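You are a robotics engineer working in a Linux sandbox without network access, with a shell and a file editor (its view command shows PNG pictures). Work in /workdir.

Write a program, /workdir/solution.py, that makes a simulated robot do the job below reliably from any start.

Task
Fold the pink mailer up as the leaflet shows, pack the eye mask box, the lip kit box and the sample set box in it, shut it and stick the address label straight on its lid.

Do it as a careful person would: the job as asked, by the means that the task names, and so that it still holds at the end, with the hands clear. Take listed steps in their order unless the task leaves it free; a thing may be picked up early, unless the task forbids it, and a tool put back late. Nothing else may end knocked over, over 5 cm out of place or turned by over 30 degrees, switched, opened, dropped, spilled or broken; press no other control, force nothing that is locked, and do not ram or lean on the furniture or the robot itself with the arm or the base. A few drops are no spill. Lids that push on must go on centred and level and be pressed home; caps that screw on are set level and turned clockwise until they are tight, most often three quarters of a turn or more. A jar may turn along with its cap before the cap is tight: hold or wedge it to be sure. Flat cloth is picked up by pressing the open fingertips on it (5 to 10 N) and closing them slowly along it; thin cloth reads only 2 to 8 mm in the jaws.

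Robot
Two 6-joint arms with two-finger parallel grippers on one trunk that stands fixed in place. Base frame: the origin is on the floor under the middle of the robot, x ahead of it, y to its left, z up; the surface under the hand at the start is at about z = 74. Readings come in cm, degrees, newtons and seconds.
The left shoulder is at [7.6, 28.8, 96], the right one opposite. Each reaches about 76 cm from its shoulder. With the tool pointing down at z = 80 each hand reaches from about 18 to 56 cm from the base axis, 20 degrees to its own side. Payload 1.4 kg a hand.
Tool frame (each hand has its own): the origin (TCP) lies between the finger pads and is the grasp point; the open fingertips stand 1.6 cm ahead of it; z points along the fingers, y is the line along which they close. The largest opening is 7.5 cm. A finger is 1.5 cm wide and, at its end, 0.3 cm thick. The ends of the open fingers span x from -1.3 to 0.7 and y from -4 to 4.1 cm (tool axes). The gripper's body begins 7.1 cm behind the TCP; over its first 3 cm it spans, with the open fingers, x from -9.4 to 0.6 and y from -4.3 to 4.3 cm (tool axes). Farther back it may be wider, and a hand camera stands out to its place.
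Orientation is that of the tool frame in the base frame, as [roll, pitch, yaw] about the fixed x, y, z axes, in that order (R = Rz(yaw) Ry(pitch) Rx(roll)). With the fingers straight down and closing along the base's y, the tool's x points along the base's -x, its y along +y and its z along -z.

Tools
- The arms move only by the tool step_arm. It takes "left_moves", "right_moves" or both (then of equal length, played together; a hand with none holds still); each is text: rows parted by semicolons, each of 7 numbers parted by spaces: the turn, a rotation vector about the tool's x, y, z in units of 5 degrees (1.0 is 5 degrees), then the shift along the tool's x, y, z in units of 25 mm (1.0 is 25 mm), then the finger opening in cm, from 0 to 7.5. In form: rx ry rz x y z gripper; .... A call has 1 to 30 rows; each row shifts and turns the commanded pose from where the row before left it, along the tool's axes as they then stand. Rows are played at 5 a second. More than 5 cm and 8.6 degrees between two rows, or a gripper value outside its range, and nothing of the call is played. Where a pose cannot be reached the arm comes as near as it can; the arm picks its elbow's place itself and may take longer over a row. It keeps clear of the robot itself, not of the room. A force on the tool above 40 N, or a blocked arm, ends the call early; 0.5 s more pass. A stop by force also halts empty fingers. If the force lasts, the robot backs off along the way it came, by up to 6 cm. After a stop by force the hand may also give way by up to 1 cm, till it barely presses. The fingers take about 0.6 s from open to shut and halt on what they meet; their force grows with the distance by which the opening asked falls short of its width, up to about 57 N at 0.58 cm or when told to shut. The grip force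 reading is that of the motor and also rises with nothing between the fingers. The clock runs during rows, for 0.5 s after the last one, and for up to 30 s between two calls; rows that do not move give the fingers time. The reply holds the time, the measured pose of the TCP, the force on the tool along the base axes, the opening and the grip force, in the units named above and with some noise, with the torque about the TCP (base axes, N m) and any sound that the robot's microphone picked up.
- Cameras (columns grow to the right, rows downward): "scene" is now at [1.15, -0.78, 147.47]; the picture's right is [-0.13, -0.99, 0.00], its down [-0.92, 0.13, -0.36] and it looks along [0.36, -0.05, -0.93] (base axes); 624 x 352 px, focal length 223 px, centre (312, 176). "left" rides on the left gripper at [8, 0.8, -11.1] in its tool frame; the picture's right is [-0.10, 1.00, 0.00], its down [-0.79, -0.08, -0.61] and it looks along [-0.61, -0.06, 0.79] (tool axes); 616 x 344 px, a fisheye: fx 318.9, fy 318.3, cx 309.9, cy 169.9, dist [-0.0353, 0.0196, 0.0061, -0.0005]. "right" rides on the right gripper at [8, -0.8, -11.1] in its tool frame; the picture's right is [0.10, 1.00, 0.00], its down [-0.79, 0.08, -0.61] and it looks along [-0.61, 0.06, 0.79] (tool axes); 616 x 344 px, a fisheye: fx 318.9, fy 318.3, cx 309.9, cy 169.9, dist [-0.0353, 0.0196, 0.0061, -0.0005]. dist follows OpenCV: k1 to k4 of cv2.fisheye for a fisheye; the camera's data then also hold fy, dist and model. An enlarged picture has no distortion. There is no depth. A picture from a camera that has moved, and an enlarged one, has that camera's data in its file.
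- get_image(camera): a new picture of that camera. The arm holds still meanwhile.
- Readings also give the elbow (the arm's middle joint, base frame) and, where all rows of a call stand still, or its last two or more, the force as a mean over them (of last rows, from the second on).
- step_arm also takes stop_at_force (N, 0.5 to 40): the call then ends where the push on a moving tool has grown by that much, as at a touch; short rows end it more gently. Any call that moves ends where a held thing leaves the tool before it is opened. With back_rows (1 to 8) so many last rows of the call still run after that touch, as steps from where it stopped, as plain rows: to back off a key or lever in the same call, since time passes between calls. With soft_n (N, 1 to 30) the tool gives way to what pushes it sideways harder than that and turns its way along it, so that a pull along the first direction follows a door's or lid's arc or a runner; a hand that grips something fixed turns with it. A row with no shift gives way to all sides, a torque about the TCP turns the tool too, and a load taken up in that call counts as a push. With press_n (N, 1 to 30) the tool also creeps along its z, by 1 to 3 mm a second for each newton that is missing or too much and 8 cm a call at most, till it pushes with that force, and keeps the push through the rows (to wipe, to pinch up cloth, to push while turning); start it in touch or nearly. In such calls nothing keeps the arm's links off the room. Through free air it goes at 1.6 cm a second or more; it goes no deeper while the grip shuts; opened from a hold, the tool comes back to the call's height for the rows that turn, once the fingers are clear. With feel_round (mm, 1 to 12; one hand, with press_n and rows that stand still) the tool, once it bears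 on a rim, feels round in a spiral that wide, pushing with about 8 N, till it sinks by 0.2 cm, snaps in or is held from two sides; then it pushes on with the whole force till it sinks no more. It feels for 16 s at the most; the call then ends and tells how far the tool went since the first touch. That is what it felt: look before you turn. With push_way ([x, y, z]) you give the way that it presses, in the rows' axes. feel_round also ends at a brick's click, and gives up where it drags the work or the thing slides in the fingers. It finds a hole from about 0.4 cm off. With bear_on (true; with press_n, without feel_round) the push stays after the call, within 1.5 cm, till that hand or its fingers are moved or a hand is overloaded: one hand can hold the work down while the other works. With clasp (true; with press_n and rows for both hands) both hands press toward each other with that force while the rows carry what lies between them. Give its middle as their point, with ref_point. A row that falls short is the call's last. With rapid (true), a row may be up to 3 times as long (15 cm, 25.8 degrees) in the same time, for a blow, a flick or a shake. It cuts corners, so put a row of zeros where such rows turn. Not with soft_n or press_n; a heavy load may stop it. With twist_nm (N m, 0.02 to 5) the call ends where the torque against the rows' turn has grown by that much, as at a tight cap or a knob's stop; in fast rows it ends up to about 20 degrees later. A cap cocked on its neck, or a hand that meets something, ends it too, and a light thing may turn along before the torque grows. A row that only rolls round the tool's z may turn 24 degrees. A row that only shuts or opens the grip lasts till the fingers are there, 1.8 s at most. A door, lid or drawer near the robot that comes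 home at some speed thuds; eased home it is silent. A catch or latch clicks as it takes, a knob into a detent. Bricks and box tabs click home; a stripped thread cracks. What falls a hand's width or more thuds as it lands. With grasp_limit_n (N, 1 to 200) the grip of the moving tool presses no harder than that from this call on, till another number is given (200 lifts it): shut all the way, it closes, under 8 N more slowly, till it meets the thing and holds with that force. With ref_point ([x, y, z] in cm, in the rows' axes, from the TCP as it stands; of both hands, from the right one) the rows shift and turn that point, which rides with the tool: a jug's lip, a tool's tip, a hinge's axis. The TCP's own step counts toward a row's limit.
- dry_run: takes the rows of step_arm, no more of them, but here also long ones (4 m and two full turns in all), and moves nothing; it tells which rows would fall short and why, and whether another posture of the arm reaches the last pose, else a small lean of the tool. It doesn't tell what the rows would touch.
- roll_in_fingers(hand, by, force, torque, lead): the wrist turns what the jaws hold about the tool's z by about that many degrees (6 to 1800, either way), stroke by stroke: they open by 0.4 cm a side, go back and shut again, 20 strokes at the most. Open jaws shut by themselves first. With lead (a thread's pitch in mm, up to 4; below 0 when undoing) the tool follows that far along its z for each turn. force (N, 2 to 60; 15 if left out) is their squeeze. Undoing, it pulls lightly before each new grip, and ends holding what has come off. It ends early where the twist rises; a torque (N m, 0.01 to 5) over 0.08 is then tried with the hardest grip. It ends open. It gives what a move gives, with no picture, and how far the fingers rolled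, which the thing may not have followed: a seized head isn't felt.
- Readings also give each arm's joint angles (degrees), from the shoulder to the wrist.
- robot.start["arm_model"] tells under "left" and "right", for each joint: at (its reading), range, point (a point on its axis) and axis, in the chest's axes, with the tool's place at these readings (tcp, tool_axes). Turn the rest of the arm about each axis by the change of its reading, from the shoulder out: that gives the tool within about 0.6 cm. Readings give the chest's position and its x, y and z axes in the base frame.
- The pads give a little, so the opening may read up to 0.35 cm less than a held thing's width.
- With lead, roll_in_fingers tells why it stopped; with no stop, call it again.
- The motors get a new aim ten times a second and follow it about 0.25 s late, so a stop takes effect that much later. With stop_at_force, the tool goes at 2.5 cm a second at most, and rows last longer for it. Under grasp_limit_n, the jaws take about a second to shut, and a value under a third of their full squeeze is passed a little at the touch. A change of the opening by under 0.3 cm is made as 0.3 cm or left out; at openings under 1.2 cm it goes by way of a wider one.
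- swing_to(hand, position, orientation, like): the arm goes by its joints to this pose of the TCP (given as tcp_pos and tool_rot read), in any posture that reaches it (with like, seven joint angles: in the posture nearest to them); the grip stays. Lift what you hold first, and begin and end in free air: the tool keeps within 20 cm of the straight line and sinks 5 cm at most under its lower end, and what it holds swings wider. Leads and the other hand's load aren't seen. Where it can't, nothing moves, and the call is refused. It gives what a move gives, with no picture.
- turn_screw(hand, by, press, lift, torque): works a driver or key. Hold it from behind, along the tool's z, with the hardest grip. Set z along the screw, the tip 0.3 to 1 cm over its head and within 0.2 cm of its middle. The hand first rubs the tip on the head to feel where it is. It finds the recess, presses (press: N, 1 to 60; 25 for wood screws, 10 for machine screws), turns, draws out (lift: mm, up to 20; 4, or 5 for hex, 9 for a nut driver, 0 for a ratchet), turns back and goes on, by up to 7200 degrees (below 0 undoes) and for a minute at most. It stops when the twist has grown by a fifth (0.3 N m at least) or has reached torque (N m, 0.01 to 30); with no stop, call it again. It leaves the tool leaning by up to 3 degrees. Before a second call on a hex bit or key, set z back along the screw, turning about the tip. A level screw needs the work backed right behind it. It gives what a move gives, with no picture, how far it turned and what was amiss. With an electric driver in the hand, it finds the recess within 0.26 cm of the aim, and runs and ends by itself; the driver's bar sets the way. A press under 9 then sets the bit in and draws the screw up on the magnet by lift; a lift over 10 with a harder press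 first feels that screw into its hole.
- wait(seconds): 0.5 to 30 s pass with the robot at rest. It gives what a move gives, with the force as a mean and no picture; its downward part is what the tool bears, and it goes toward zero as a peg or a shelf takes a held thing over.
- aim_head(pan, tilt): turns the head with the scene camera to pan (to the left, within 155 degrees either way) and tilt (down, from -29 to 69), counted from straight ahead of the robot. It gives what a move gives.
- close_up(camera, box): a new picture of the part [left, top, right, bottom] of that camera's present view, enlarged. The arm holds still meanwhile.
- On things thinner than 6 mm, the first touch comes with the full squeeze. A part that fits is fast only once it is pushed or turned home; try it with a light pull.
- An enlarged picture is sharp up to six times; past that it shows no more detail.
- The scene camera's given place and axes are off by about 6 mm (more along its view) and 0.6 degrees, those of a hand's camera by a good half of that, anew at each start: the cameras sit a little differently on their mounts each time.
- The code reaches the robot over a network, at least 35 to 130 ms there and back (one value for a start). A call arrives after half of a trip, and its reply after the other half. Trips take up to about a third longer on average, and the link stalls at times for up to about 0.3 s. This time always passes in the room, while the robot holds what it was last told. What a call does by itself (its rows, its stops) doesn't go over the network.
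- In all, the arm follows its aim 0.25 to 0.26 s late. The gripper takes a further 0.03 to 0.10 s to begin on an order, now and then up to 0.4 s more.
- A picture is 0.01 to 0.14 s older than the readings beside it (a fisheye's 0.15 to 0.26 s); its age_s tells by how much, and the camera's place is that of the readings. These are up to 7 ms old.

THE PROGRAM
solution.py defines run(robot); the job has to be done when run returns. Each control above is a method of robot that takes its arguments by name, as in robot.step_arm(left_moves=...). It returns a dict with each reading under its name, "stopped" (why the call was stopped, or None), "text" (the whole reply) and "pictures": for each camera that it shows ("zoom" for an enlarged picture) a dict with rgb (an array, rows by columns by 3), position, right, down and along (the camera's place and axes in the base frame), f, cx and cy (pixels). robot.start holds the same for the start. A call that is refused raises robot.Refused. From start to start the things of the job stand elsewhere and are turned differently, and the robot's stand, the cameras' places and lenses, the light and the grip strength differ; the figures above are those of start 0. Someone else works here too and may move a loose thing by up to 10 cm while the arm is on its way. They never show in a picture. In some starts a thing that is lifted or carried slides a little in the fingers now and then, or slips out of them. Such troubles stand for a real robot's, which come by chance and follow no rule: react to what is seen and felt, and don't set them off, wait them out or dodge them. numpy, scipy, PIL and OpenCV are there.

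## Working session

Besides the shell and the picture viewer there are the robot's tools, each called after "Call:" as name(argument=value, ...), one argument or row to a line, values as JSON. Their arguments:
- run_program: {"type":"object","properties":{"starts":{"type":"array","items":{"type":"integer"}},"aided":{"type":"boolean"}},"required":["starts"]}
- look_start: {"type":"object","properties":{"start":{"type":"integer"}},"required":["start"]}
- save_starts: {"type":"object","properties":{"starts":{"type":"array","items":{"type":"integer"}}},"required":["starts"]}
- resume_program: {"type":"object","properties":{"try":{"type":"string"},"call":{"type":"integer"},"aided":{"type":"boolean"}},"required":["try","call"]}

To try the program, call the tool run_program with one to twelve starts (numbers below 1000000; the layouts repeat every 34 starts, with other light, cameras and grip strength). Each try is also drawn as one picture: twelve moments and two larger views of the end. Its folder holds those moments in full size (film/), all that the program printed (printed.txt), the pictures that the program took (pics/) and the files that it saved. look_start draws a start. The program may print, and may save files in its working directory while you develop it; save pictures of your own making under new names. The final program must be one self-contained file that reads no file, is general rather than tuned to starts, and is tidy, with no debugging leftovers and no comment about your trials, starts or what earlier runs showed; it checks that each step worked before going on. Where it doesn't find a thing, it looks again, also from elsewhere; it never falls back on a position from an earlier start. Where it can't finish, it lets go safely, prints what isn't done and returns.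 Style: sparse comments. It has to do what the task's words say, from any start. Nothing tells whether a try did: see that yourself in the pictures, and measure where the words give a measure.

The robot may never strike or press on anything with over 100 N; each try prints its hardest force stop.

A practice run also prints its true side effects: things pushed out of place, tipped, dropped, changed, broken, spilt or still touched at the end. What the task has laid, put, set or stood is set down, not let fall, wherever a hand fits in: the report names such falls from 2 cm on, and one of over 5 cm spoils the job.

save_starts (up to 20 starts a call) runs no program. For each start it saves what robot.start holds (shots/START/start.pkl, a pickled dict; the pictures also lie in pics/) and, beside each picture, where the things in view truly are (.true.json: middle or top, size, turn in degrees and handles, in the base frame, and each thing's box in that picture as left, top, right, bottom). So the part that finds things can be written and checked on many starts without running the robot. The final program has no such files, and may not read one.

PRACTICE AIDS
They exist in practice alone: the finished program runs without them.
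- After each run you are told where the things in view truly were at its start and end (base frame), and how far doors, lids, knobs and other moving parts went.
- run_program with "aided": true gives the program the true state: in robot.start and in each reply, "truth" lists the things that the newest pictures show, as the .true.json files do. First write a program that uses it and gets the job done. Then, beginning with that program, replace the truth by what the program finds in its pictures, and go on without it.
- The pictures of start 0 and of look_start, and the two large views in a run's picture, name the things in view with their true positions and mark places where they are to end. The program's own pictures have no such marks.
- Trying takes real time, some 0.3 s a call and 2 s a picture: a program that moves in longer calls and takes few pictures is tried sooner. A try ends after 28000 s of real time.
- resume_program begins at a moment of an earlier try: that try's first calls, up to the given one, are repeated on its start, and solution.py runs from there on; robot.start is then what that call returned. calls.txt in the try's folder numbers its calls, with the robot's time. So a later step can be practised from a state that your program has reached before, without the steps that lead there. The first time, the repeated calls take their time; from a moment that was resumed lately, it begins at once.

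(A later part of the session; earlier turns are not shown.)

View /workdir/m1.png

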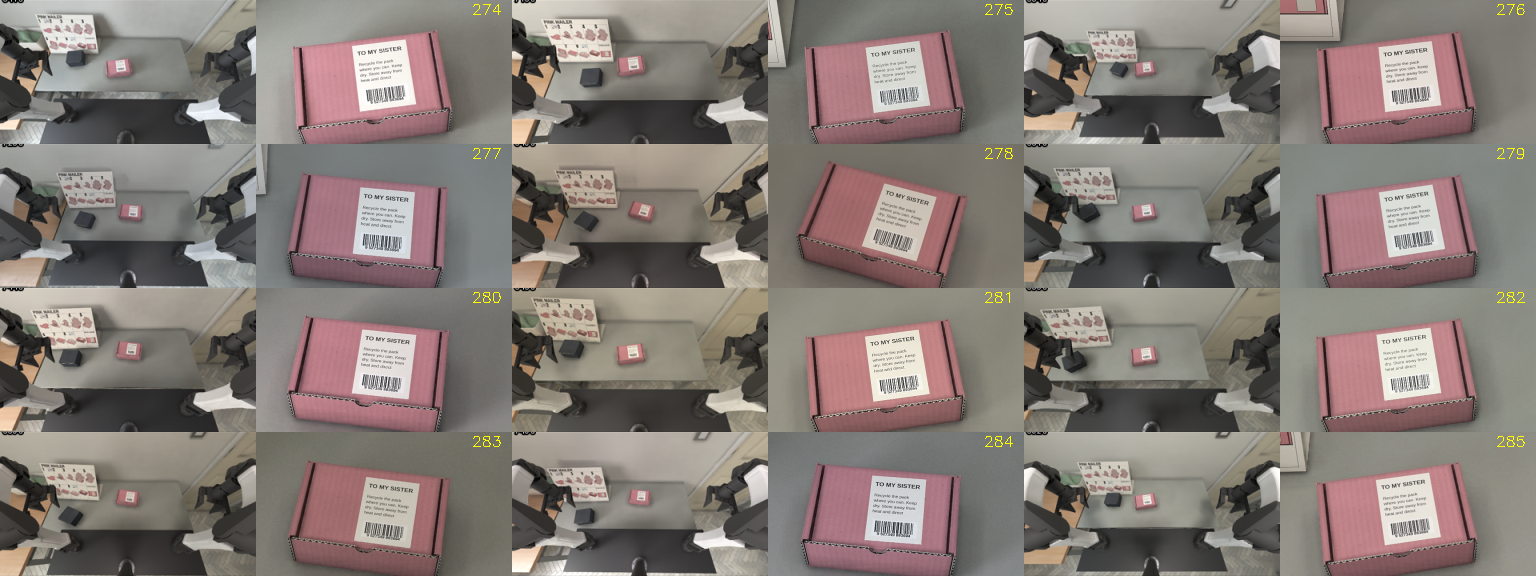

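Call:
run_program(
  starts=[286,287,288,289,290,291,292,293,294,295,296],
)

```text
start 286: the program ran to its end; ended at 643 s after 296 calls; force stops 0; side effects: none; picture: runs/158_start286/film.png
truly, at the start (base frame, cm): pink mailer middle [36.2, 5.7, 74.1], turned -109.0 degrees; eye mask box middle [32.4, -28.8, 74.8], turned -92.0 degrees; pink mailer inside top [36.6, 5.6, 74.3], turned -109.0 degrees; lip kit box middle [55.9, -35.5, 74.8], turned -119.0 degrees; sample set box middle [47.5, -22.1, 74.8], turned 94.0 degrees; address label middle [45.2, 46.8, 81.5], turned -76.0 degrees; pink mailer front wall middle [27.7, 8.7, 74.1], turned to 0.0 degrees (shut 90.0, open 0.0); pink mailer left front ear middle [31.6, 19.7, 74.1], turned to -0.0 degrees (shut 90.0, open 0.0); pink mailer left outer wall middle [40.3, 17.5, 74.1], turned to -0.0 degrees (shut 90.0, open 0.0); pink mailer left wall top middle [41.5, 20.8, 74.1], turned to 0.0 degrees (shut 90.0, open 0.0); pink mailer right front ear middle [23.9, -2.3, 74.1], turned to -0.0 degrees (shut 90.0, open 0.0); pink mailer back wall middle [44.7, 2.7, 74.1], turned to -0.0 degrees (shut 90.0, open 0.0); pink mailer left inner wall middle [42.6, 24.1, 74.1], turned to 0.0 degrees (shut 90.0, open 0.0); pink mailer left back ear middle [48.5, 13.7, 74.1], turned to 0.0 degrees (shut 90.0, open 0.0); pink mailer right outer wall middle [32.0, -6.0, 74.1], turned to -0.0 degrees (shut 90.0, open 0.0); pink mailer right wall top middle [30.9, -9.3, 74.1], turned to 0.0 degrees (shut 90.0, open 0.0)
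truly, at the end (base frame, cm): pink mailer middle [43.8, 6.1, 74.1], turned -81.0 degrees; address label middle [43.9, 4.4, 80.4], turned -81.0 degrees; label feeder middle [48.7, 47.6, 77.7], turned -76.0 degrees; pink mailer left wall top middle [42.4, 15.1, 80.5], turned to 81.7 degrees (shut 90.0, open 0.0); pink mailer left front ear middle [39.1, 14.5, 77.2], turned to 89.5 degrees (shut 90.0, open 0.0); pink mailer left outer wall middle [42.4, 15.4, 77.3], turned to 89.6 degrees (shut 90.0, open 0.0); pink mailer left inner wall middle [42.5, 14.7, 77.4], turned to 97.6 degrees (shut 90.0, open 0.0); pink mailer left lid wing middle [42.7, 13.7, 77.9], turned to 103.1 degrees (shut 90.0, open 0.0)
truly, parts that move: pink mailer front wall turns from 90 (shut) to 0 (open) degrees: 0 at the start, 0 to 89.6 on the way, 89.4 at the end; pink mailer left front ear turns from 90 (shut) to 0 (open) degrees: -0 at the start, -0 to 158.5 on the way, 89.5 at the end; pink mailer left outer wall turns from 90 (shut) to 0 (open) degrees: -0 at the start, -0 to 90.4 on the way, 89.6 at the end; pink mailer left wall top turns from 90 (shut) to 0 (open) degrees: 0 at the start, 0 to 98.7 on the way, 81.7 at the end; pink mailer right front ear turns from 90 (shut) to 0 (open) degrees: -0 at the start, -0 to 172 on the way, 89.5 at the end; pink mailer back wall turns from 90 (shut) to 0 (open) degrees: -0 at the start, -1.1 to 136.9 on the way, 91 at the end; pink mailer left inner wall turns from 90 (shut) to 0 (open) degrees: 0 at the start, 0 to 106 on the way, 97.6 at the end; pink mailer left back ear turns from 90 (shut) to 0 (open) degrees: 0 at the start, -1.2 to 150.6 on the way, 89.5 at the end
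The mailer is folded, packed, shut and labelled.

start 287: the program ran to its end; ended at 680 s after 321 calls; force stops 0; side effects: none; picture: runs/158_start287/film.png
truly, at the start (base frame, cm): pink mailer middle [35.6, 5.3, 74.1], turned -76.0 degrees; eye mask box middle [36.7, -26.2, 74.8], turned -53.0 degrees; pink mailer inside top [36.0, 5.4, 74.3], turned -76.0 degrees; lip kit box middle [51.4, -26.2, 74.8], turned 109.0 degrees; sample set box middle [55.5, -15.7, 74.8], turned 99.0 degrees; address label middle [33.4, 37.5, 81.5], turned -75.0 degrees; pink mailer front wall middle [26.9, 3.2, 74.1], turned to 0.0 degrees (shut 90.0, open 0.0); pink mailer left front ear middle [24.2, 14.5, 74.1], turned to -0.0 degrees (shut 90.0, open 0.0); pink mailer left outer wall middle [32.7, 17.5, 74.1], turned to -0.0 degrees (shut 90.0, open 0.0); pink mailer left wall top middle [31.8, 20.8, 74.1], turned to 0.0 degrees (shut 90.0, open 0.0); pink mailer left inner wall middle [31.0, 24.2, 74.1], turned to 0.0 degrees (shut 90.0, open 0.0); pink mailer right front ear middle [29.7, -8.1, 74.1], turned to -0.0 degrees (shut 90.0, open 0.0); pink mailer back wall middle [44.4, 7.5, 74.1], turned to -0.0 degrees (shut 90.0, open 0.0); pink mailer left back ear middle [41.5, 18.7, 74.1], turned to 0.0 degrees (shut 90.0, open 0.0); pink mailer right outer wall middle [38.6, -6.8, 74.1], turned to -0.0 degrees (shut 90.0, open 0.0); pink mailer right wall top middle [39.4, -10.2, 74.1], turned to 0.0 degrees (shut 90.0, open 0.0)
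truly, at the end (base frame, cm): pink mailer middle [43.0, 6.3, 74.1], turned -80.0 degrees; address label middle [43.6, 4.3, 80.4], turned -79.0 degrees; label feeder middle [36.8, 38.4, 77.7], turned -75.0 degrees; pink mailer left wall top middle [41.5, 15.2, 80.5], turned to 82.7 degrees (shut 90.0, open 0.0); pink mailer left front ear middle [38.2, 14.6, 77.2], turned to 89.5 degrees (shut 90.0, open 0.0); pink mailer left outer wall middle [41.4, 15.5, 77.3], turned to 89.6 degrees (shut 90.0, open 0.0); pink mailer left inner wall middle [41.5, 14.8, 77.4], turned to 96.6 degrees (shut 90.0, open 0.0); pink mailer left lid wing middle [41.8, 13.9, 77.9], turned to 103.1 degrees (shut 90.0, open 0.0); mailer leaflet middle [65.0, 45.2, 87.3], turned -90.0 degrees
truly, parts that move: pink mailer front wall turns from 90 (shut) to 0 (open) degrees: 0 at the start, 0 to 89.4 on the way, 89.4 at the end; pink mailer left front ear turns from 90 (shut) to 0 (open) degrees: -0 at the start, -0 to 162.2 on the way, 89.5 at the end; pink mailer left outer wall turns from 90 (shut) to 0 (open) degrees: -0 at the start, -0 to 90.5 on the way, 89.6 at the end; pink mailer left wall top turns from 90 (shut) to 0 (open) degrees: 0 at the start, 0 to 98.8 on the way, 82.7 at the end; pink mailer left inner wall turns from 90 (shut) to 0 (open) degrees: 0 at the start, 0 to 110.8 on the way, 96.6 at the end; pink mailer right front ear turns from 90 (shut) to 0 (open) degrees: -0 at the start, -0 to 172 on the way, 89.5 at the end; pink mailer back wall turns from 90 (shut) to 0 (open) degrees: -0 at the start, -1.2 to 137.3 on the way, 90.9 at the end; pink mailer left back ear turns from 90 (shut) to 0 (open) degrees: 0 at the start, -1.2 to 161.4 on the way, 89.5 at the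 end
The mailer is folded, packed, shut and labelled.

start 288: the program ran to its end; ended at 641 s after 304 calls; force stops 0; side effects: none; picture: runs/158_start288/film.png
truly, at the start (base frame, cm): pink mailer middle [38.5, 1.8, 74.1], turned -108.0 degrees; eye mask box middle [42.0, -28.5, 74.8], turned 6.0 degrees; pink mailer inside top [38.8, 1.6, 74.3], turned -108.0 degrees; lip kit box middle [43.9, -38.6, 74.8], turned -135.0 degrees; sample set box middle [62.3, -21.2, 74.8], turned -142.0 degrees; address label middle [33.3, 36.9, 81.5], turned -114.0 degrees; pink mailer front wall middle [29.9, 4.6, 74.1], turned to 0.0 degrees (shut 90.0, open 0.0); pink mailer left front ear middle [33.7, 15.6, 74.1], turned to -0.0 degrees (shut 90.0, open 0.0); pink mailer left outer wall middle [42.4, 13.6, 74.1], turned to -0.0 degrees (shut 90.0, open 0.0); pink mailer left wall top middle [43.5, 16.9, 74.1], turned to 0.0 degrees (shut 90.0, open 0.0); pink mailer right front ear middle [26.3, -6.5, 74.1], turned to -0.0 degrees (shut 90.0, open 0.0); pink mailer right inner wall middle [32.3, -16.7, 74.1], turned to 0.0 degrees (shut 90.0, open 0.0); pink mailer left inner wall middle [44.6, 20.2, 74.1], turned to 0.0 degrees (shut 90.0, open 0.0); pink mailer back wall middle [47.1, -1.1, 74.1], turned to -0.0 degrees (shut 90.0, open 0.0); pink mailer right wall top middle [33.4, -13.4, 74.1], turned to 0.0 degrees (shut 90.0, open 0.0); pink mailer left back ear middle [50.6, 10.0, 74.1], turned to 0.0 degrees (shut 90.0, open 0.0)
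truly, at the end (base frame, cm): pink mailer middle [47.7, 0.6, 74.1], turned -98.0 degrees; address label middle [47.2, -1.7, 80.4], turned -97.0 degrees; label feeder middle [36.6, 35.5, 77.7], turned -114.0 degrees; pink mailer right wall top middle [46.4, -8.3, 80.5], turned to 80.4 degrees (shut 90.0, open 0.0)
truly, parts that move: pink mailer front wall turns from 90 (shut) to 0 (open) degrees: 0 at the start, 0 to 89.5 on the way, 89.4 at the end; pink mailer left front ear turns from 90 (shut) to 0 (open) degrees: -0 at the start, -0 to 153.3 on the way, 89.8 at the end; pink mailer left outer wall turns from 90 (shut) to 0 (open) degrees: -0 at the start, -0 to 90.5 on the way, 89.6 at the end; pink mailer left wall top turns from 90 (shut) to 0 (open) degrees: 0 at the start, 0 to 96.7 on the way, 82.3 at the end; pink mailer right front ear turns from 90 (shut) to 0 (open) degrees: -0 at the start, -0 to 172 on the way, 89.5 at the end; pink mailer right inner wall turns from 90 (shut) to 0 (open) degrees: 0 at the start, 0 to 110.2 on the way, 98.9 at the end; pink mailer left inner wall turns from 90 (shut) to 0 (open) degrees: 0 at the start, 0 to 103.2 on the way, 97 at the end; pink mailer back wall turns from 90 (shut) to 0 (open) degrees: -0 at the start, -1 to 137 on the way, 91 at the end
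The mailer is folded, packed, shut and labelled.

start 289: the program ran to its end; ended at 710 s after 326 calls; force stops 0; side effects: none; picture: runs/158_start289/film.png
truly, at the start (base frame, cm): pink mailer middle [41.2, 6.6, 74.1], turned -66.0 degrees; eye mask box middle [37.4, -18.9, 74.8], turned 92.0 degrees; pink mailer inside top [41.6, 6.7, 74.3], turned -66.0 degrees; lip kit box middle [61.9, -13.1, 74.8], turned -64.0 degrees; sample set box middle [59.2, -24.2, 74.8], turned 10.0 degrees; address label middle [39.7, 45.8, 81.5], turned -56.0 degrees; pink mailer right front ear middle [37.7, -7.6, 74.1], turned to -0.0 degrees (shut 90.0, open 0.0); pink mailer right inner wall middle [49.0, -11.2, 74.1], turned to 0.0 degrees (shut 90.0, open 0.0); pink mailer right wall top middle [47.6, -8.1, 74.1], turned to 0.0 degrees (shut 90.0, open 0.0); pink mailer right outer wall middle [46.2, -4.9, 74.1], turned to -0.0 degrees (shut 90.0, open 0.0); pink mailer front wall middle [33.0, 3.0, 74.1], turned to 0.0 degrees (shut 90.0, open 0.0); label feeder middle [42.7, 47.8, 77.7], turned -56.0 degrees; pink mailer right back ear middle [54.1, -0.5, 74.1], turned to 0.0 degrees (shut 90.0, open 0.0); pink mailer left inner wall middle [33.4, 24.4, 74.1], turned to 0.0 degrees (shut 90.0, open 0.0); pink mailer back wall middle [49.5, 10.2, 74.1], turned to -0.0 degrees (shut 90.0, open 0.0); pink mailer left front ear middle [28.4, 13.6, 74.1], turned to -0.0 degrees (shut 90.0, open 0.0)
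truly, at the end (base frame, cm): pink mailer middle [42.1, 6.4, 74.1], turned -83.0 degrees; address label middle [42.0, 4.4, 80.4], turned -83.0 degrees; label feeder middle [42.7, 47.8, 77.7], turned -56.0 degrees; pink mailer left wall top middle [40.9, 15.4, 80.5], turned to 81.0 degrees (shut 90.0, open 0.0); pink mailer left front ear middle [37.7, 14.9, 77.2], turned to 89.8 degrees (shut 90.0, open 0.0); pink mailer left outer wall middle [40.9, 15.7, 77.3], turned to 89.6 degrees (shut 90.0, open 0.0); pink mailer left inner wall middle [41.0, 15.0, 77.5], turned to 98.2 degrees (shut 90.0, open 0.0); pink mailer left lid wing middle [41.2, 14.0, 77.9], turned to 103.1 degrees (shut 90.0, open 0.0)
truly, parts that move: pink mailer right front ear turns from 90 (shut) to 0 (open) degrees: -0 at the start, -0 to 172 on the way, 89.5 at the end; pink mailer right inner wall turns from 90 (shut) to 0 (open) degrees: 0 at the start, 0 to 108.6 on the way, 98.4 at the end; pink mailer right wall top turns from 90 (shut) to 0 (open) degrees: 0 at the start, 0 to 98.6 on the way, 80.8 at the end; pink mailer right outer wall turns from 90 (shut) to 0 (open) degrees: -0 at the start, -1.1 to 90.4 on the way, 89.6 at the end; pink mailer front wall turns from 90 (shut) to 0 (open) degrees: 0 at the start, 0 to 90.7 on the way, 89.4 at the end; pink mailer right back ear turns from 90 (shut) to 0 (open) degrees: 0 at the start, -0.9 to 156.3 on the way, 89.5 at the end; pink mailer left inner wall turns from 90 (shut) to 0 (open) degrees: 0 at the start, 0 to 110.7 on the way, 98.2 at the end; pink mailer back wall turns from 90 (shut) to 0 (open) degrees: -0 at the start, -1.2 to 137.7 on the way, 90.8 at the end
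The mailer is folded, packed, shut and labelled.

start 290: the program ran to its end; ended at 644 s after 294 calls; force stops 0; side effects: none; picture: runs/158_start290/film.png
truly, at the start (base frame, cm): pink mailer middle [34.5, -5.0, 74.1], turned -96.0 degrees; eye mask box middle [49.4, -32.0, 74.8], turned 175.0 degrees; pink mailer inside top [34.9, -5.0, 74.3], turned -96.0 degrees; lip kit box middle [35.8, -50.4, 74.8], turned 131.0 degrees; sample set box middle [28.0, -38.1, 74.8], turned 145.0 degrees; address label middle [29.2, 32.2, 81.5], turned -53.0 degrees; pink mailer front wall middle [25.5, -4.1, 74.1], turned to 0.0 degrees (shut 90.0, open 0.0); pink mailer left front ear middle [26.7, 7.4, 74.1], turned to -0.0 degrees (shut 90.0, open 0.0); pink mailer left outer wall middle [35.7, 7.5, 74.1], turned to -0.0 degrees (shut 90.0, open 0.0); pink mailer right front ear middle [24.5, -15.7, 74.1], turned to -0.0 degrees (shut 90.0, open 0.0); pink mailer right outer wall middle [33.3, -17.4, 74.1], turned to -0.0 degrees (shut 90.0, open 0.0); pink mailer left wall top middle [36.0, 10.9, 74.1], turned to 0.0 degrees (shut 90.0, open 0.0); pink mailer back wall middle [43.5, -5.9, 74.1], turned to -0.0 degrees (shut 90.0, open 0.0); pink mailer right inner wall middle [32.6, -24.3, 74.1], turned to 0.0 degrees (shut 90.0, open 0.0); pink mailer right wall top middle [32.9, -20.9, 74.1], turned to 0.0 degrees (shut 90.0, open 0.0); pink mailer left back ear middle [44.5, 5.7, 74.1], turned to 0.0 degrees (shut 90.0, open 0.0)
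truly, at the end (base frame, cm): pink mailer middle [43.1, 6.0, 74.1], turned -81.0 degrees; address label middle [43.5, 4.2, 80.4], turned -81.0 degrees; label feeder middle [32.0, 34.3, 77.7], turned -53.0 degrees; mailer leaflet middle [56.8, 35.2, 87.3], turned -77.0 degrees; pink mailer left wall top middle [41.7, 14.9, 80.5], turned to 81.9 degrees (shut 90.0, open 0.0); pink mailer left front ear middle [38.5, 14.4, 77.2], turned to 89.5 degrees (shut 90.0, open 0.0); pink mailer left outer wall middle [41.7, 15.2, 77.3], turned to 89.6 degrees (shut 90.0, open 0.0); pink mailer left inner wall middle [41.8, 14.5, 77.4], turned to 97.4 degrees (shut 90.0, open 0.0); pink mailer left lid wing middle [42.0, 13.6, 77.9], turned to 103.1 degrees (shut 90.0, open 0.0)
truly, parts that move: pink mailer front wall turns from 90 (shut) to 0 (open) degrees: 0 at the start, 0 to 89.5 on the way, 89.4 at the end; pink mailer left front ear turns from 90 (shut) to 0 (open) degrees: -0 at the start, -0 to 155.8 on the way, 89.5 at the end; pink mailer left outer wall turns from 90 (shut) to 0 (open) degrees: -0 at the start, -0 to 90.5 on the way, 89.6 at the end; pink mailer right front ear turns from 90 (shut) to 0 (open) degrees: -0 at the start, -0 to 172 on the way, 89.5 at the end; pink mailer right outer wall turns from 90 (shut) to 0 (open) degrees: -0 at the start, -0 to 90.4 on the way, 89.6 at the end; pink mailer left wall top turns from 90 (shut) to 0 (open) degrees: 0 at the start, 0 to 94.7 on the way, 81.9 at the end; pink mailer back wall turns from 90 (shut) to 0 (open) degrees: -0 at the start, -1.3 to 137.4 on the way, 90.9 at the end; pink mailer right inner wall turns from 90 (shut) to 0 (open) degrees: 0 at the start, 0 to 106.4 on the way, 97.9 at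 the end
The mailer is folded, packed, shut and labelled.

start 291: the program ran to its end; ended at 637 s after 293 calls; force stops 0; side effects: none; picture: runs/158_start291/film.png
truly, at the start (base frame, cm): pink mailer middle [42.2, 10.4, 74.1], turned -98.0 degrees; eye mask box middle [54.5, -14.1, 74.8], turned 94.0 degrees; pink mailer inside top [42.6, 10.3, 74.3], turned -98.0 degrees; lip kit box middle [43.0, -39.4, 74.8], turned 141.0 degrees; sample set box middle [35.2, -22.7, 74.8], turned -170.0 degrees; address label middle [39.0, 46.6, 81.5], turned -83.0 degrees; pink mailer left front ear middle [35.1, 23.2, 74.1], turned to -0.0 degrees (shut 90.0, open 0.0); pink mailer front wall middle [33.3, 11.7, 74.1], turned to 0.0 degrees (shut 90.0, open 0.0); pink mailer left outer wall middle [44.1, 22.7, 74.1], turned to -0.0 degrees (shut 90.0, open 0.0); pink mailer left wall top middle [44.6, 26.2, 74.1], turned to 0.0 degrees (shut 90.0, open 0.0); pink mailer left inner wall middle [45.1, 29.6, 74.1], turned to 0.0 degrees (shut 90.0, open 0.0); pink mailer left back ear middle [52.8, 20.5, 74.1], turned to 0.0 degrees (shut 90.0, open 0.0); pink mailer back wall middle [51.2, 9.0, 74.1], turned to -0.0 degrees (shut 90.0, open 0.0); pink mailer right front ear middle [31.7, 0.2, 74.1], turned to -0.0 degrees (shut 90.0, open 0.0); pink mailer right outer wall middle [40.4, -2.0, 74.1], turned to -0.0 degrees (shut 90.0, open 0.0); pink mailer right wall top middle [39.9, -5.5, 74.1], turned to 0.0 degrees (shut 90.0, open 0.0)
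truly, at the end (base frame, cm): address label middle [44.4, 4.7, 80.4], turned -79.0 degrees; label feeder middle [42.5, 47.0, 77.7], turned -83.0 degrees; pink mailer left wall top middle [42.2, 15.3, 80.5], turned to 83.5 degrees (shut 90.0, open 0.0); pink mailer left front ear middle [38.9, 14.7, 77.2], turned to 89.5 degrees (shut 90.0, open 0.0); pink mailer left outer wall middle [42.1, 15.6, 77.3], turned to 89.6 degrees (shut 90.0, open 0.0); pink mailer left inner wall middle [42.3, 14.9, 77.4], turned to 95.8 degrees (shut 90.0, open 0.0); mailer leaflet middle [61.2, 45.1, 87.3], turned -92.0 degrees; pink mailer left lid wing middle [42.5, 13.9, 77.9], turned to 103.1 degrees (shut 90.0, open 0.0)
truly, parts that move: pink mailer left front ear turns from 90 (shut) to 0 (open) degrees: -0 at the start, -0 to 163.9 on the way, 89.5 at the end; pink mailer front wall turns from 90 (shut) to 0 (open) degrees: 0 at the start, 0 to 90 on the way, 89.4 at the end; pink mailer left outer wall turns from 90 (shut) to 0 (open) degrees: -0 at the start, -0 to 90.5 on the way, 89.6 at the end; pink mailer left wall top turns from 90 (shut) to 0 (open) degrees: 0 at the start, 0 to 98.3 on the way, 83.5 at the end; pink mailer left inner wall turns from 90 (shut) to 0 (open) degrees: 0 at the start, 0 to 108.8 on the way, 95.8 at the end; pink mailer left back ear turns from 90 (shut) to 0 (open) degrees: 0 at the start, -1.1 to 166.7 on the way, 89.5 at the end; pink mailer back wall turns from 90 (shut) to 0 (open) degrees: -0 at the start, -1.2 to 136.8 on the way, 90.9 at the end; pink mailer right front ear turns from 90 (shut) to 0 (open) degrees: -0 at the start, -0 to 172 on the way, 89.5 at the end
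The mailer is folded, packed, shut and labelled.

start 292: the program ran to its end; ended at 628 s after 291 calls; force stops 0; side effects: none; picture: runs/158_start292/film.png
truly, at the start (base frame, cm): pink mailer middle [41.3, 9.6, 74.1], turned -104.0 degrees; eye mask box middle [49.4, -19.9, 74.8], turned -33.0 degrees; pink mailer inside top [41.7, 9.5, 74.3], turned -104.0 degrees; lip kit box middle [38.2, -42.9, 74.8], turned -147.0 degrees; sample set box middle [53.9, -28.7, 74.8], turned 179.0 degrees; address label middle [47.1, 39.1, 81.5], turned -87.0 degrees; pink mailer right inner wall middle [36.6, -9.2, 74.1], turned to 0.0 degrees (shut 90.0, open 0.0); pink mailer right wall top middle [37.4, -5.9, 74.1], turned to 0.0 degrees (shut 90.0, open 0.0); pink mailer front wall middle [32.6, 11.8, 74.1], turned to 0.0 degrees (shut 90.0, open 0.0); pink mailer right outer wall middle [38.3, -2.5, 74.1], turned to -0.0 degrees (shut 90.0, open 0.0); pink mailer right front ear middle [29.8, 0.5, 74.1], turned to -0.0 degrees (shut 90.0, open 0.0); pink mailer left front ear middle [35.5, 23.1, 74.1], turned to -0.0 degrees (shut 90.0, open 0.0); pink mailer right back ear middle [47.1, -3.8, 74.1], turned to 0.0 degrees (shut 90.0, open 0.0); pink mailer left outer wall middle [44.3, 21.8, 74.1], turned to -0.0 degrees (shut 90.0, open 0.0); pink mailer back wall middle [50.1, 7.4, 74.1], turned to -0.0 degrees (shut 90.0, open 0.0); pink mailer left wall top middle [45.2, 25.1, 74.1], turned to 0.0 degrees (shut 90.0, open 0.0)
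truly, at the end (base frame, cm): pink mailer middle [43.1, 6.7, 74.1], turned -79.0 degrees; address label middle [43.3, 4.9, 80.4], turned -80.0 degrees; label feeder middle [50.6, 39.2, 77.7], turned -87.0 degrees; pink mailer left wall top middle [41.4, 15.6, 80.5], turned to 81.7 degrees (shut 90.0, open 0.0); pink mailer left outer wall middle [41.4, 15.9, 77.3], turned to 89.6 degrees (shut 90.0, open 0.0); pink mailer left inner wall middle [41.5, 15.2, 77.4], turned to 97.6 degrees (shut 90.0, open 0.0); pink mailer left lid wing middle [41.8, 14.3, 77.9], turned to 103.1 degrees (shut 90.0, open 0.0)
truly, parts that move: pink mailer right inner wall turns from 90 (shut) to 0 (open) degrees: 0 at the start, 0 to 101.8 on the way, 98.4 at the end; pink mailer right wall top turns from 90 (shut) to 0 (open) degrees: 0 at the start, 0 to 98.5 on the way, 80.8 at the end; pink mailer front wall turns from 90 (shut) to 0 (open) degrees: 0 at the start, 0 to 89.7 on the way, 89.3 at the end; pink mailer right outer wall turns from 90 (shut) to 0 (open) degrees: -0 at the start, -3.3 to 90.4 on the way, 89.6 at the end; pink mailer right front ear turns from 90 (shut) to 0 (open) degrees: -0 at the start, -0 to 172 on the way, 89.5 at the end; pink mailer left front ear turns from 90 (shut) to 0 (open) degrees: -0 at the start, -0 to 167.5 on the way, 89.6 at the end; pink mailer right back ear turns from 90 (shut) to 0 (open) degrees: 0 at the start, -0.4 to 132.3 on the way, 89.5 at the end; pink mailer left outer wall turns from 90 (shut) to 0 (open) degrees: -0 at the start, -0 to 90.6 on the way, 89.6 at the end
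The mailer is folded, packed, shut and labelled.

start 293: the program ran to its end; ended at 669 s after 307 calls; force stops 0; side effects: none; picture: runs/158_start293/film.png
truly, at the start (base frame, cm): pink mailer middle [40.5, -7.6, 74.1], turned -91.0 degrees; eye mask box middle [44.8, -42.8, 74.8], turned -47.0 degrees; pink mailer inside top [40.9, -7.6, 74.3], turned -91.0 degrees; lip kit box middle [52.1, -28.2, 74.8], turned -44.0 degrees; sample set box middle [62.6, -27.4, 74.8], turned -10.0 degrees; address label middle [47.4, 30.6, 81.5], turned -76.0 degrees; pink mailer left front ear middle [31.9, 4.2, 74.1], turned to -0.0 degrees (shut 90.0, open 0.0); pink mailer right inner wall middle [40.0, -27.0, 74.1], turned to 0.0 degrees (shut 90.0, open 0.0); pink mailer right wall top middle [40.1, -23.6, 74.1], turned to 0.0 degrees (shut 90.0, open 0.0); pink mailer right outer wall middle [40.2, -20.1, 74.1], turned to -0.0 degrees (shut 90.0, open 0.0); pink mailer right front ear middle [31.3, -19.0, 74.1], turned to -0.0 degrees (shut 90.0, open 0.0); pink mailer front wall middle [31.5, -7.4, 74.1], turned to -0.0 degrees (shut 90.0, open 0.0); pink mailer left outer wall middle [40.8, 4.9, 74.1], turned to -0.0 degrees (shut 90.0, open 0.0); pink mailer left wall top middle [40.9, 8.4, 74.1], turned to 0.0 degrees (shut 90.0, open 0.0); pink mailer left inner wall middle [41.0, 11.8, 74.1], turned to 0.0 degrees (shut 90.0, open 0.0); pink mailer right back ear middle [49.1, -19.5, 74.1], turned to 0.0 degrees (shut 90.0, open 0.0)
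truly, at the end (base frame, cm): pink mailer middle [44.2, 6.6, 74.1], turned -81.0 degrees; address label middle [44.4, 4.6, 80.4], turned -81.0 degrees; label feeder middle [50.9, 31.5, 77.7], turned -76.0 degrees; pink mailer left wall top middle [42.8, 15.5, 80.5], turned to 80.8 degrees (shut 90.0, open 0.0); pink mailer left front ear middle [39.6, 15.0, 77.2], turned to 89.5 degrees (shut 90.0, open 0.0); pink mailer left outer wall middle [42.8, 15.9, 77.3], turned to 89.6 degrees (shut 90.0, open 0.0); pink mailer left inner wall middle [42.9, 15.2, 77.5], turned to 98.5 degrees (shut 90.0, open 0.0); pink mailer left lid wing middle [43.1, 14.2, 77.9], turned to 103.1 degrees (shut 90.0, open 0.0)
truly, parts that move: pink mailer left front ear turns from 90 (shut) to 0 (open) degrees: -0 at the start, -0 to 149.5 on the way, 89.5 at the end; pink mailer right inner wall turns from 90 (shut) to 0 (open) degrees: 0 at the start, 0 to 107.2 on the way, 98.3 at the end; pink mailer right wall top turns from 90 (shut) to 0 (open) degrees: 0 at the start, 0 to 99 on the way, 81 at the end; pink mailer right outer wall turns from 90 (shut) to 0 (open) degrees: -0 at the start, -0.7 to 90.4 on the way, 89.6 at the end; pink mailer right front ear turns from 90 (shut) to 0 (open) degrees: -0 at the start, -0 to 172 on the way, 89.5 at the end; pink mailer front wall turns from 90 (shut) to 0 (open) degrees: -0 at the start, -0 to 89.5 on the way, 89.3 at the end; pink mailer left outer wall turns from 90 (shut) to 0 (open) degrees: -0 at the start, -0 to 90.5 on the way, 89.6 at the end; pink mailer left wall top turns from 90 (shut) to 0 (open) degrees: 0 at the start, 0 to 86.7 on the way, 80.8 at the end
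The mailer is folded, packed, shut and labelled.

start 294: the program ran to its end; ended at 626 s after 294 calls; force stops 0; side effects: none; picture: runs/158_start294/film.png
truly, at the start (base frame, cm): pink mailer middle [35.6, 2.3, 74.1], turned -107.0 degrees; eye mask box middle [25.6, -27.9, 74.8], turned -86.0 degrees; pink mailer inside top [36.0, 2.2, 74.3], turned -107.0 degrees; lip kit box middle [37.1, -46.8, 74.8], turned 174.0 degrees; sample set box middle [37.2, -33.9, 74.8], turned 27.0 degrees; address label middle [40.7, 33.0, 81.5], turned -60.0 degrees; pink mailer right inner wall middle [30.1, -16.3, 74.1], turned to 0.0 degrees (shut 90.0, open 0.0); pink mailer front wall middle [26.9, 4.9, 74.1], turned to 0.0 degrees (shut 90.0, open 0.0); pink mailer right wall top middle [31.0, -13.0, 74.1], turned to 0.0 degrees (shut 90.0, open 0.0); pink mailer right outer wall middle [32.0, -9.6, 74.1], turned to -0.0 degrees (shut 90.0, open 0.0); pink mailer right front ear middle [23.7, -6.3, 74.1], turned to -0.0 degrees (shut 90.0, open 0.0); pink mailer right back ear middle [40.8, -11.3, 74.1], turned to 0.0 degrees (shut 90.0, open 0.0); pink mailer left front ear middle [30.3, 16.0, 74.1], turned to -0.0 degrees (shut 90.0, open 0.0); pink mailer left outer wall middle [39.1, 14.3, 74.1], turned to -0.0 degrees (shut 90.0, open 0.0); pink mailer back wall middle [44.3, -0.2, 74.1], turned to -0.0 degrees (shut 90.0, open 0.0); pink mailer right lid wing middle [49.8, -12.9, 74.1], turned to 0.0 degrees (shut 90.0, open 0.0)
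truly, at the end (base frame, cm): pink mailer middle [44.2, 6.6, 74.1], turned -82.0 degrees; address label middle [44.5, 5.0, 80.4], turned -82.0 degrees; label feeder middle [43.7, 34.8, 77.7], turned -59.0 degrees; pink mailer left wall top middle [42.9, 15.6, 80.5], turned to 81.8 degrees (shut 90.0, open 0.0); pink mailer left front ear middle [39.6, 15.1, 77.2], turned to 89.5 degrees (shut 90.0, open 0.0); pink mailer left outer wall middle [42.9, 15.9, 77.3], turned to 89.6 degrees (shut 90.0, open 0.0); pink mailer left inner wall middle [43.0, 15.2, 77.4], turned to 97.5 degrees (shut 90.0, open 0.0); pink mailer left lid wing middle [43.2, 14.3, 77.9], turned to 103.1 degrees (shut 90.0, open 0.0); mailer leaflet middle [63.4, 36.2, 87.3], turned -90.0 degrees
truly, parts that move: pink mailer right inner wall turns from 90 (shut) to 0 (open) degrees: 0 at the start, 0 to 108.4 on the way, 98.5 at the end; pink mailer front wall turns from 90 (shut) to 0 (open) degrees: 0 at the start, 0 to 89.5 on the way, 89.4 at the end; pink mailer right wall top turns from 90 (shut) to 0 (open) degrees: 0 at the start, 0 to 98.6 on the way, 80.7 at the end; pink mailer right outer wall turns from 90 (shut) to 0 (open) degrees: -0 at the start, -1.6 to 90.4 on the way, 89.6 at the end; pink mailer right front ear turns from 90 (shut) to 0 (open) degrees: -0 at the start, -0 to 172 on the way, 89.5 at the end; pink mailer right back ear turns from 90 (shut) to 0 (open) degrees: 0 at the start, -0.6 to 153.9 on the way, 89.5 at the end; pink mailer left front ear turns from 90 (shut) to 0 (open) degrees: -0 at the start, -0 to 154.2 on the way, 89.5 at the end; pink mailer left outer wall turns from 90 (shut) to 0 (open) degrees: -0 at the start, -0 to 90.5 on the way, 89.6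 at the end
The mailer is folded, packed, shut and labelled.

start 295: the program ran to its end; ended at 646 s after 297 calls; force stops 0; side effects: none; picture: runs/158_start295/film.png
truly, at the start (base frame, cm): pink mailer middle [39.8, 2.9, 74.1], turned -83.0 degrees; eye mask box middle [34.4, -30.7, 74.8], turned -110.0 degrees; pink mailer inside top [40.2, 3.0, 74.3], turned -83.0 degrees; lip kit box middle [35.4, -44.8, 74.8], turned -157.0 degrees; sample set box middle [49.5, -29.1, 74.8], turned 48.0 degrees; address label middle [29.6, 33.4, 81.5], turned -54.0 degrees; pink mailer front wall middle [30.8, 1.8, 74.1], turned to 0.0 degrees (shut 90.0, open 0.0); pink mailer left front ear middle [29.4, 13.3, 74.1], turned to -0.0 degrees (shut 90.0, open 0.0); pink mailer left outer wall middle [38.2, 15.3, 74.1], turned to -0.0 degrees (shut 90.0, open 0.0); pink mailer right front ear middle [32.4, -9.7, 74.1], turned to -0.0 degrees (shut 90.0, open 0.0); pink mailer left wall top middle [37.7, 18.8, 74.1], turned to 0.0 degrees (shut 90.0, open 0.0); pink mailer left inner wall middle [37.3, 22.2, 74.1], turned to 0.0 degrees (shut 90.0, open 0.0); pink mailer right outer wall middle [41.4, -9.5, 74.1], turned to -0.0 degrees (shut 90.0, open 0.0); pink mailer back wall middle [48.8, 4.1, 74.1], turned to -0.0 degrees (shut 90.0, open 0.0); pink mailer left back ear middle [47.1, 15.6, 74.1], turned to 0.0 degrees (shut 90.0, open 0.0); pink mailer right wall top middle [41.8, -12.9, 74.1], turned to 0.0 degrees (shut 90.0, open 0.0)
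truly, at the end (base frame, cm): pink mailer middle [43.5, 5.8, 74.1], turned -81.0 degrees; address label middle [43.6, 4.0, 80.4], turned -82.0 degrees; label feeder middle [32.5, 35.5, 77.7], turned -54.0 degrees; mailer leaflet middle [57.7, 40.3, 87.3], turned -88.0 degrees; pink mailer left wall top middle [42.1, 14.7, 80.5], turned to 81.5 degrees (shut 90.0, open 0.0); pink mailer left front ear middle [38.8, 14.2, 77.2], turned to 89.5 degrees (shut 90.0, open 0.0); pink mailer left outer wall middle [42.1, 15.0, 77.3], turned to 89.6 degrees (shut 90.0, open 0.0); pink mailer left inner wall middle [42.2, 14.3, 77.5], turned to 97.8 degrees (shut 90.0, open 0.0); pink mailer left lid wing middle [42.4, 13.4, 77.9], turned to 103.1 degrees (shut 90.0, open 0.0)
truly, parts that move: pink mailer front wall turns from 90 (shut) to 0 (open) degrees: 0 at the start, 0 to 90.7 on the way, 89.3 at the end; pink mailer left front ear turns from 90 (shut) to 0 (open) degrees: -0 at the start, -0 to 150 on the way, 89.5 at the end; pink mailer left outer wall turns from 90 (shut) to 0 (open) degrees: -0 at the start, -0 to 90.4 on the way, 89.6 at the end; pink mailer right front ear turns from 90 (shut) to 0 (open) degrees: -0 at the start, -0 to 172 on the way, 89.5 at the end; pink mailer left wall top turns from 90 (shut) to 0 (open) degrees: 0 at the start, 0 to 92.7 on the way, 81.5 at the end; pink mailer left inner wall turns from 90 (shut) to 0 (open) degrees: 0 at the start, 0 to 111.4 on the way, 97.8 at the end; pink mailer right outer wall turns from 90 (shut) to 0 (open) degrees: -0 at the start, -4.9 to 90.4 on the way, 89.6 at the end; pink mailer back wall turns from 90 (shut) to 0 (open) degrees: -0 at the start, -1.2 to 136.8 on the way, 91.1 at the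 end
The mailer is folded, packed, shut and labelled.

start 296: the program ran to its end; ended at 652 s after 307 calls; force stops 0; side effects: none; picture: runs/158_start296/film.png
truly, at the start (base frame, cm): pink mailer middle [34.4, 8.7, 74.1], turned -120.0 degrees; eye mask box middle [35.3, -23.8, 74.8], turned 118.0 degrees; pink mailer inside top [34.8, 8.5, 74.3], turned -120.0 degrees; lip kit box middle [30.0, -38.0, 74.8], turned 23.0 degrees; sample set box middle [54.1, -21.3, 74.8], turned 42.0 degrees; address label middle [34.2, 49.8, 81.5], turned -67.0 degrees; pink mailer left outer wall middle [40.6, 19.5, 74.1], turned to -0.0 degrees (shut 90.0, open 0.0); pink mailer left front ear middle [32.4, 23.2, 74.1], turned to -0.0 degrees (shut 90.0, open 0.0); pink mailer left wall top middle [42.3, 22.6, 74.1], turned to 0.0 degrees (shut 90.0, open 0.0); pink mailer front wall middle [26.6, 13.1, 74.1], turned to 0.0 degrees (shut 90.0, open 0.0); pink mailer left inner wall middle [44.0, 25.6, 74.1], turned to 0.0 degrees (shut 90.0, open 0.0); pink mailer left back ear middle [47.9, 14.4, 74.1], turned to 0.0 degrees (shut 90.0, open 0.0); pink mailer right back ear middle [36.4, -5.8, 74.1], turned to 0.0 degrees (shut 90.0, open 0.0); pink mailer right lid wing middle [44.9, -9.4, 74.1], turned to 0.0 degrees (shut 90.0, open 0.0); pink mailer back wall middle [42.3, 4.2, 74.1], turned to -0.0 degrees (shut 90.0, open 0.0); pink mailer right inner wall middle [24.8, -8.2, 74.1], turned to 0.0 degrees (shut 90.0, open 0.0)
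truly, at the end (base frame, cm): pink mailer middle [47.3, 0.6, 74.1], turned -98.0 degrees; address label middle [46.9, -1.2, 80.4], turned -97.0 degrees; label feeder middle [37.5, 51.2, 77.7], turned -67.0 degrees; mailer leaflet middle [61.0, 51.7, 87.3], turned -88.0 degrees; pink mailer right wall top middle [46.1, -8.4, 80.5], turned to 83.3 degrees (shut 90.0, open 0.0); pink mailer right front ear middle [42.8, -7.9, 77.2], turned to 89.9 degrees (shut 90.0, open 0.0)
truly, parts that move: pink mailer left outer wall turns from 90 (shut) to 0 (open) degrees: -0 at the start, -0 to 90.6 on the way, 89.6 at the end; pink mailer left front ear turns from 90 (shut) to 0 (open) degrees: -0 at the start, -0 to 166.6 on the way, 89.9 at the end; pink mailer left wall top turns from 90 (shut) to 0 (open) degrees: 0 at the start, 0 to 98.1 on the way, 82 at the end; pink mailer front wall turns from 90 (shut) to 0 (open) degrees: 0 at the start, 0 to 89.9 on the way, 89.4 at the end; pink mailer left inner wall turns from 90 (shut) to 0 (open) degrees: 0 at the start, 0 to 108.1 on the way, 97.3 at the end; pink mailer left back ear turns from 90 (shut) to 0 (open) degrees: 0 at the start, -0.6 to 163 on the way, 89.5 at the end; pink mailer right back ear turns from 90 (shut) to 0 (open) degrees: 0 at the start, -0.6 to 171.3 on the way, 89.6 at the end; pink mailer right lid wing turns from 90 (shut) to 0 (open) degrees: 0 at the start, -22.2 to 172 on the way, 103.1 at the end
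The mailer is folded, packed, shut and labelled.
```

```bash
cd /workdir && ls runs/157_start274 && head -c 1500 runs/157_start274/calls.txt && wc -l runs/157_start274/calls.txt && ls src
```

```text
calls.txt
film
film.png
pics
printed.txt
solution.py
1 5.0 s step_arm
2 6.2 s aim_head
3 6.2 s get_image
4 6.5 s close_up
5 6.7 s close_up
6 6.8 s close_up
7 7.0 s close_up
8 7.1 s close_up
9 7.4 s close_up
10 7.5 s get_image
11 7.6 s close_up
12 13.8 s step_arm
13 13.9 s get_image
14 16.7 s step_arm
15 16.8 s get_image
16 20.4 s step_arm
17 20.5 s get_image
18 24.4 s step_arm
19 30.0 s step_arm
20 30.1 s get_image
21 32.9 s step_arm
22 32.9 s get_image
23 36.5 s step_arm
24 36.6 s get_image
25 40.0 s step_arm
26 40.1 s close_up
27 43.9 s step_arm
28 44.0 s get_image
29 45.9 s step_arm
30 45.9 s get_image
31 47.3 s step_arm
32 50.7 s step_arm
33 54.7 s step_arm
34 55.7 s step_arm
35 56.6 s step_arm
36 58.4 s step_arm
37 61.1 s step_arm
38 61.2 s get_image
39 63.1 s step_arm
40 63.1 s get_image
41 64.5 s step_arm
42 67.7 s step_arm
43 70.7 s step_arm
44 71.7 s step_arm
45 72.7 s step_arm
46 74.5 s step_arm
47 77.5 s step_arm
48 77.5 s get_image
49 79.5 s step_arm
50 79.5 s get_image
51 80.9 s step_arm
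52 84.3 s step_arm
53 87.3 s step_arm
54 88.2 s step_arm
55 89.2 s step_arm
56 90.8 s step_arm
57 94.0 s step_arm
58 94.1 s close_up
59 98.4 s step_arm
60 102.6 s step_arm
61 102.7 s close_up
62 102.8 s get_image
63 105.4 s step_arm
64 107.9 s step_arm
65 109.5 s step_arm
66 112.9 s step_arm
67 114.4 s step_arm
68 115.6 s step_arm
69 117.6 s step_arm
70 119.4 s step_arm
71 125.3 s step_arm
72 128.1 s step_arm
73 128.1 s close_up
74 131.8 s step_arm
75 138.4 s step_arm
76 139.2 s step_arm
77 164.7 s wait
78 168.1 s step_arm
79 172.1302 runs/157_start274/calls.txt
a_geo.py
b_arm.py
c_view.py
d_model.py
e_fit.py
e_gcartons.py
e_hlabel.py
e_iroom.py
f_job.py
g_ashove.py
g_cartons.py
h_walls.py
i_sides.py
j_lid.py
k_label.py
y_run.py
z_run.py
```

```bash
cd /workdir && python dev/ends.py 158 && cp m1.png m158.png && cat dev/ends.py && ls shots | head -80 | tr '\n' ' ' && ls shots/18 shots/18/pics 2>/dev/null
```

```text
import cv2,numpy as np,glob,sys
ims=[]
for d in sorted(glob.glob(f'/workdir/runs/{sys.argv[1]}_*')):
    a=cv2.resize(cv2.imread(sorted(glob.glob(d+'/film/*'))[-1]) if 0 else cv2.imread(d+'/film.png')[410:590,960:1280],(256,144),interpolation=cv2.INTER_AREA)
    b=cv2.resize(cv2.imread(sorted(glob.glob(d+'/pics/*.png'))[-1]),(256,144),interpolation=cv2.INTER_AREA)
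    cv2.putText(b,d.split('start')[1],(215,14),0,0.5,(0,255,255),1); ims.append(np.hstack([a,b]))
while len(ims)%3: ims.append(0*ims[0])
cv2.imwrite('/workdir/m1.png',np.vstack([np.hstack(ims[i:i+3]) for i in range(0,len(ims),3)]))
0 1 10 11 12 13 14 15 16 17 18 19 2 20 21 22 23 24 25 26 27 28 29 3 30 31 32 33 4 5 500 501 502 503 504 505 506 507 508 509 510 511 512 513 514 515 516 517 518 519 520 521 522 523 524 525 526 527 528 529 530 531 532 533 534 535 536 537 538 539 540 541 542 543 544 545 546 547 548 549 shots/18:
pics
start.pkl

shots/18/pics:
000_left.json
000_left.png
000_left.true.json
000_right.json
000_right.png
000_right.true.json
000_scene.json
000_scene.png
000_scene.true.json
```

View /workdir/m1.png

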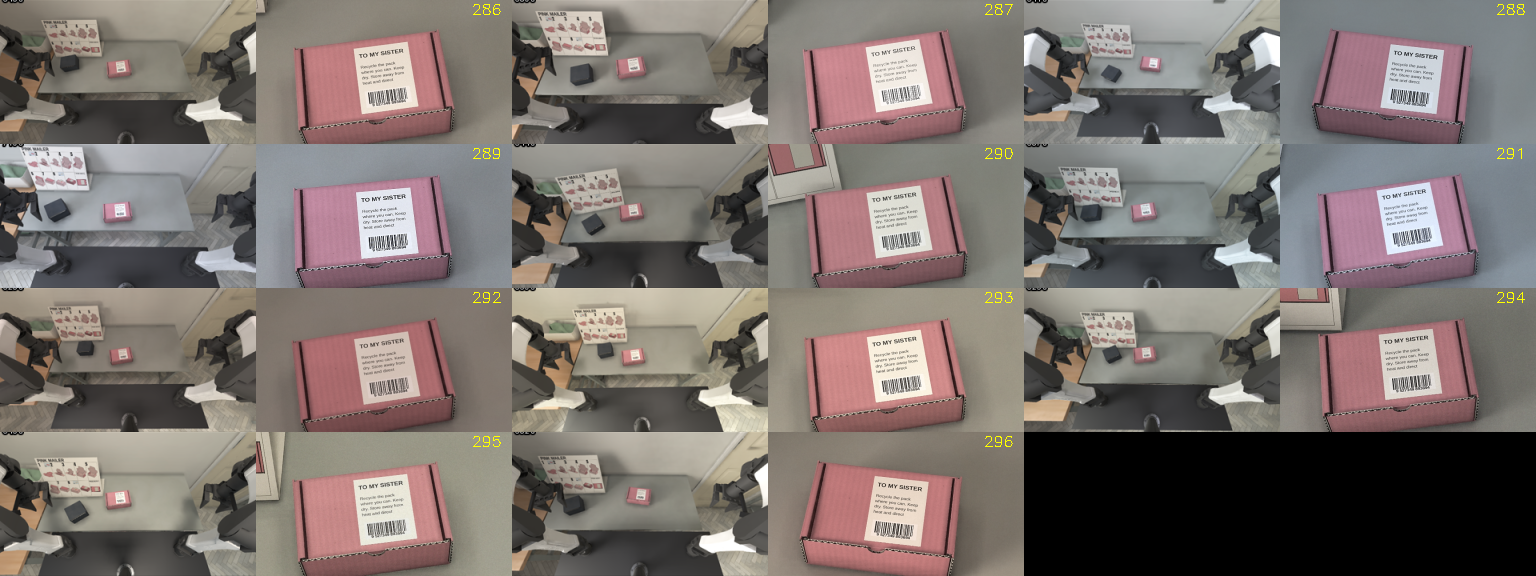

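Call:
save_starts(
  starts=[275,276,277,278,279,280,282,283,284,285,287,290,291,294,295,296],
)

```text
shots/275: start.pkl, pics/000_scene.true.json, pics/000_right.true.json, pics/000_left.true.json
shots/276: start.pkl, pics/000_scene.true.json, pics/000_right.true.json, pics/000_left.true.json
shots/277: start.pkl, pics/000_scene.true.json, pics/000_right.true.json, pics/000_left.true.json
shots/278: start.pkl, pics/000_scene.true.json, pics/000_right.true.json, pics/000_left.true.json
shots/279: start.pkl, pics/000_scene.true.json, pics/000_right.true.json, pics/000_left.true.json
shots/280: start.pkl, pics/000_scene.true.json, pics/000_right.true.json, pics/000_left.true.json
shots/282: start.pkl, pics/000_scene.true.json, pics/000_right.true.json, pics/000_left.true.json
shots/283: start.pkl, pics/000_scene.true.json, pics/000_right.true.json, pics/000_left.true.json
shots/284: start.pkl, pics/000_scene.true.json, pics/000_right.true.json, pics/000_left.true.json
shots/285: start.pkl, pics/000_scene.true.json, pics/000_right.true.json, pics/000_left.true.json
shots/287: start.pkl, pics/000_scene.true.json, pics/000_right.true.json, pics/000_left.true.json
shots/290: start.pkl, pics/000_scene.true.json, pics/000_right.true.json, pics/000_left.true.json
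shots/291: start.pkl, pics/000_scene.true.json, pics/000_right.true.json, pics/000_left.true.json
shots/294: start.pkl, pics/000_scene.true.json, pics/000_right.true.json, pics/000_left.true.json
shots/295: start.pkl, pics/000_scene.true.json, pics/000_right.true.json, pics/000_left.true.json
shots/296: start.pkl, pics/000_scene.true.json, pics/000_right.true.json, pics/000_left.true.json
```

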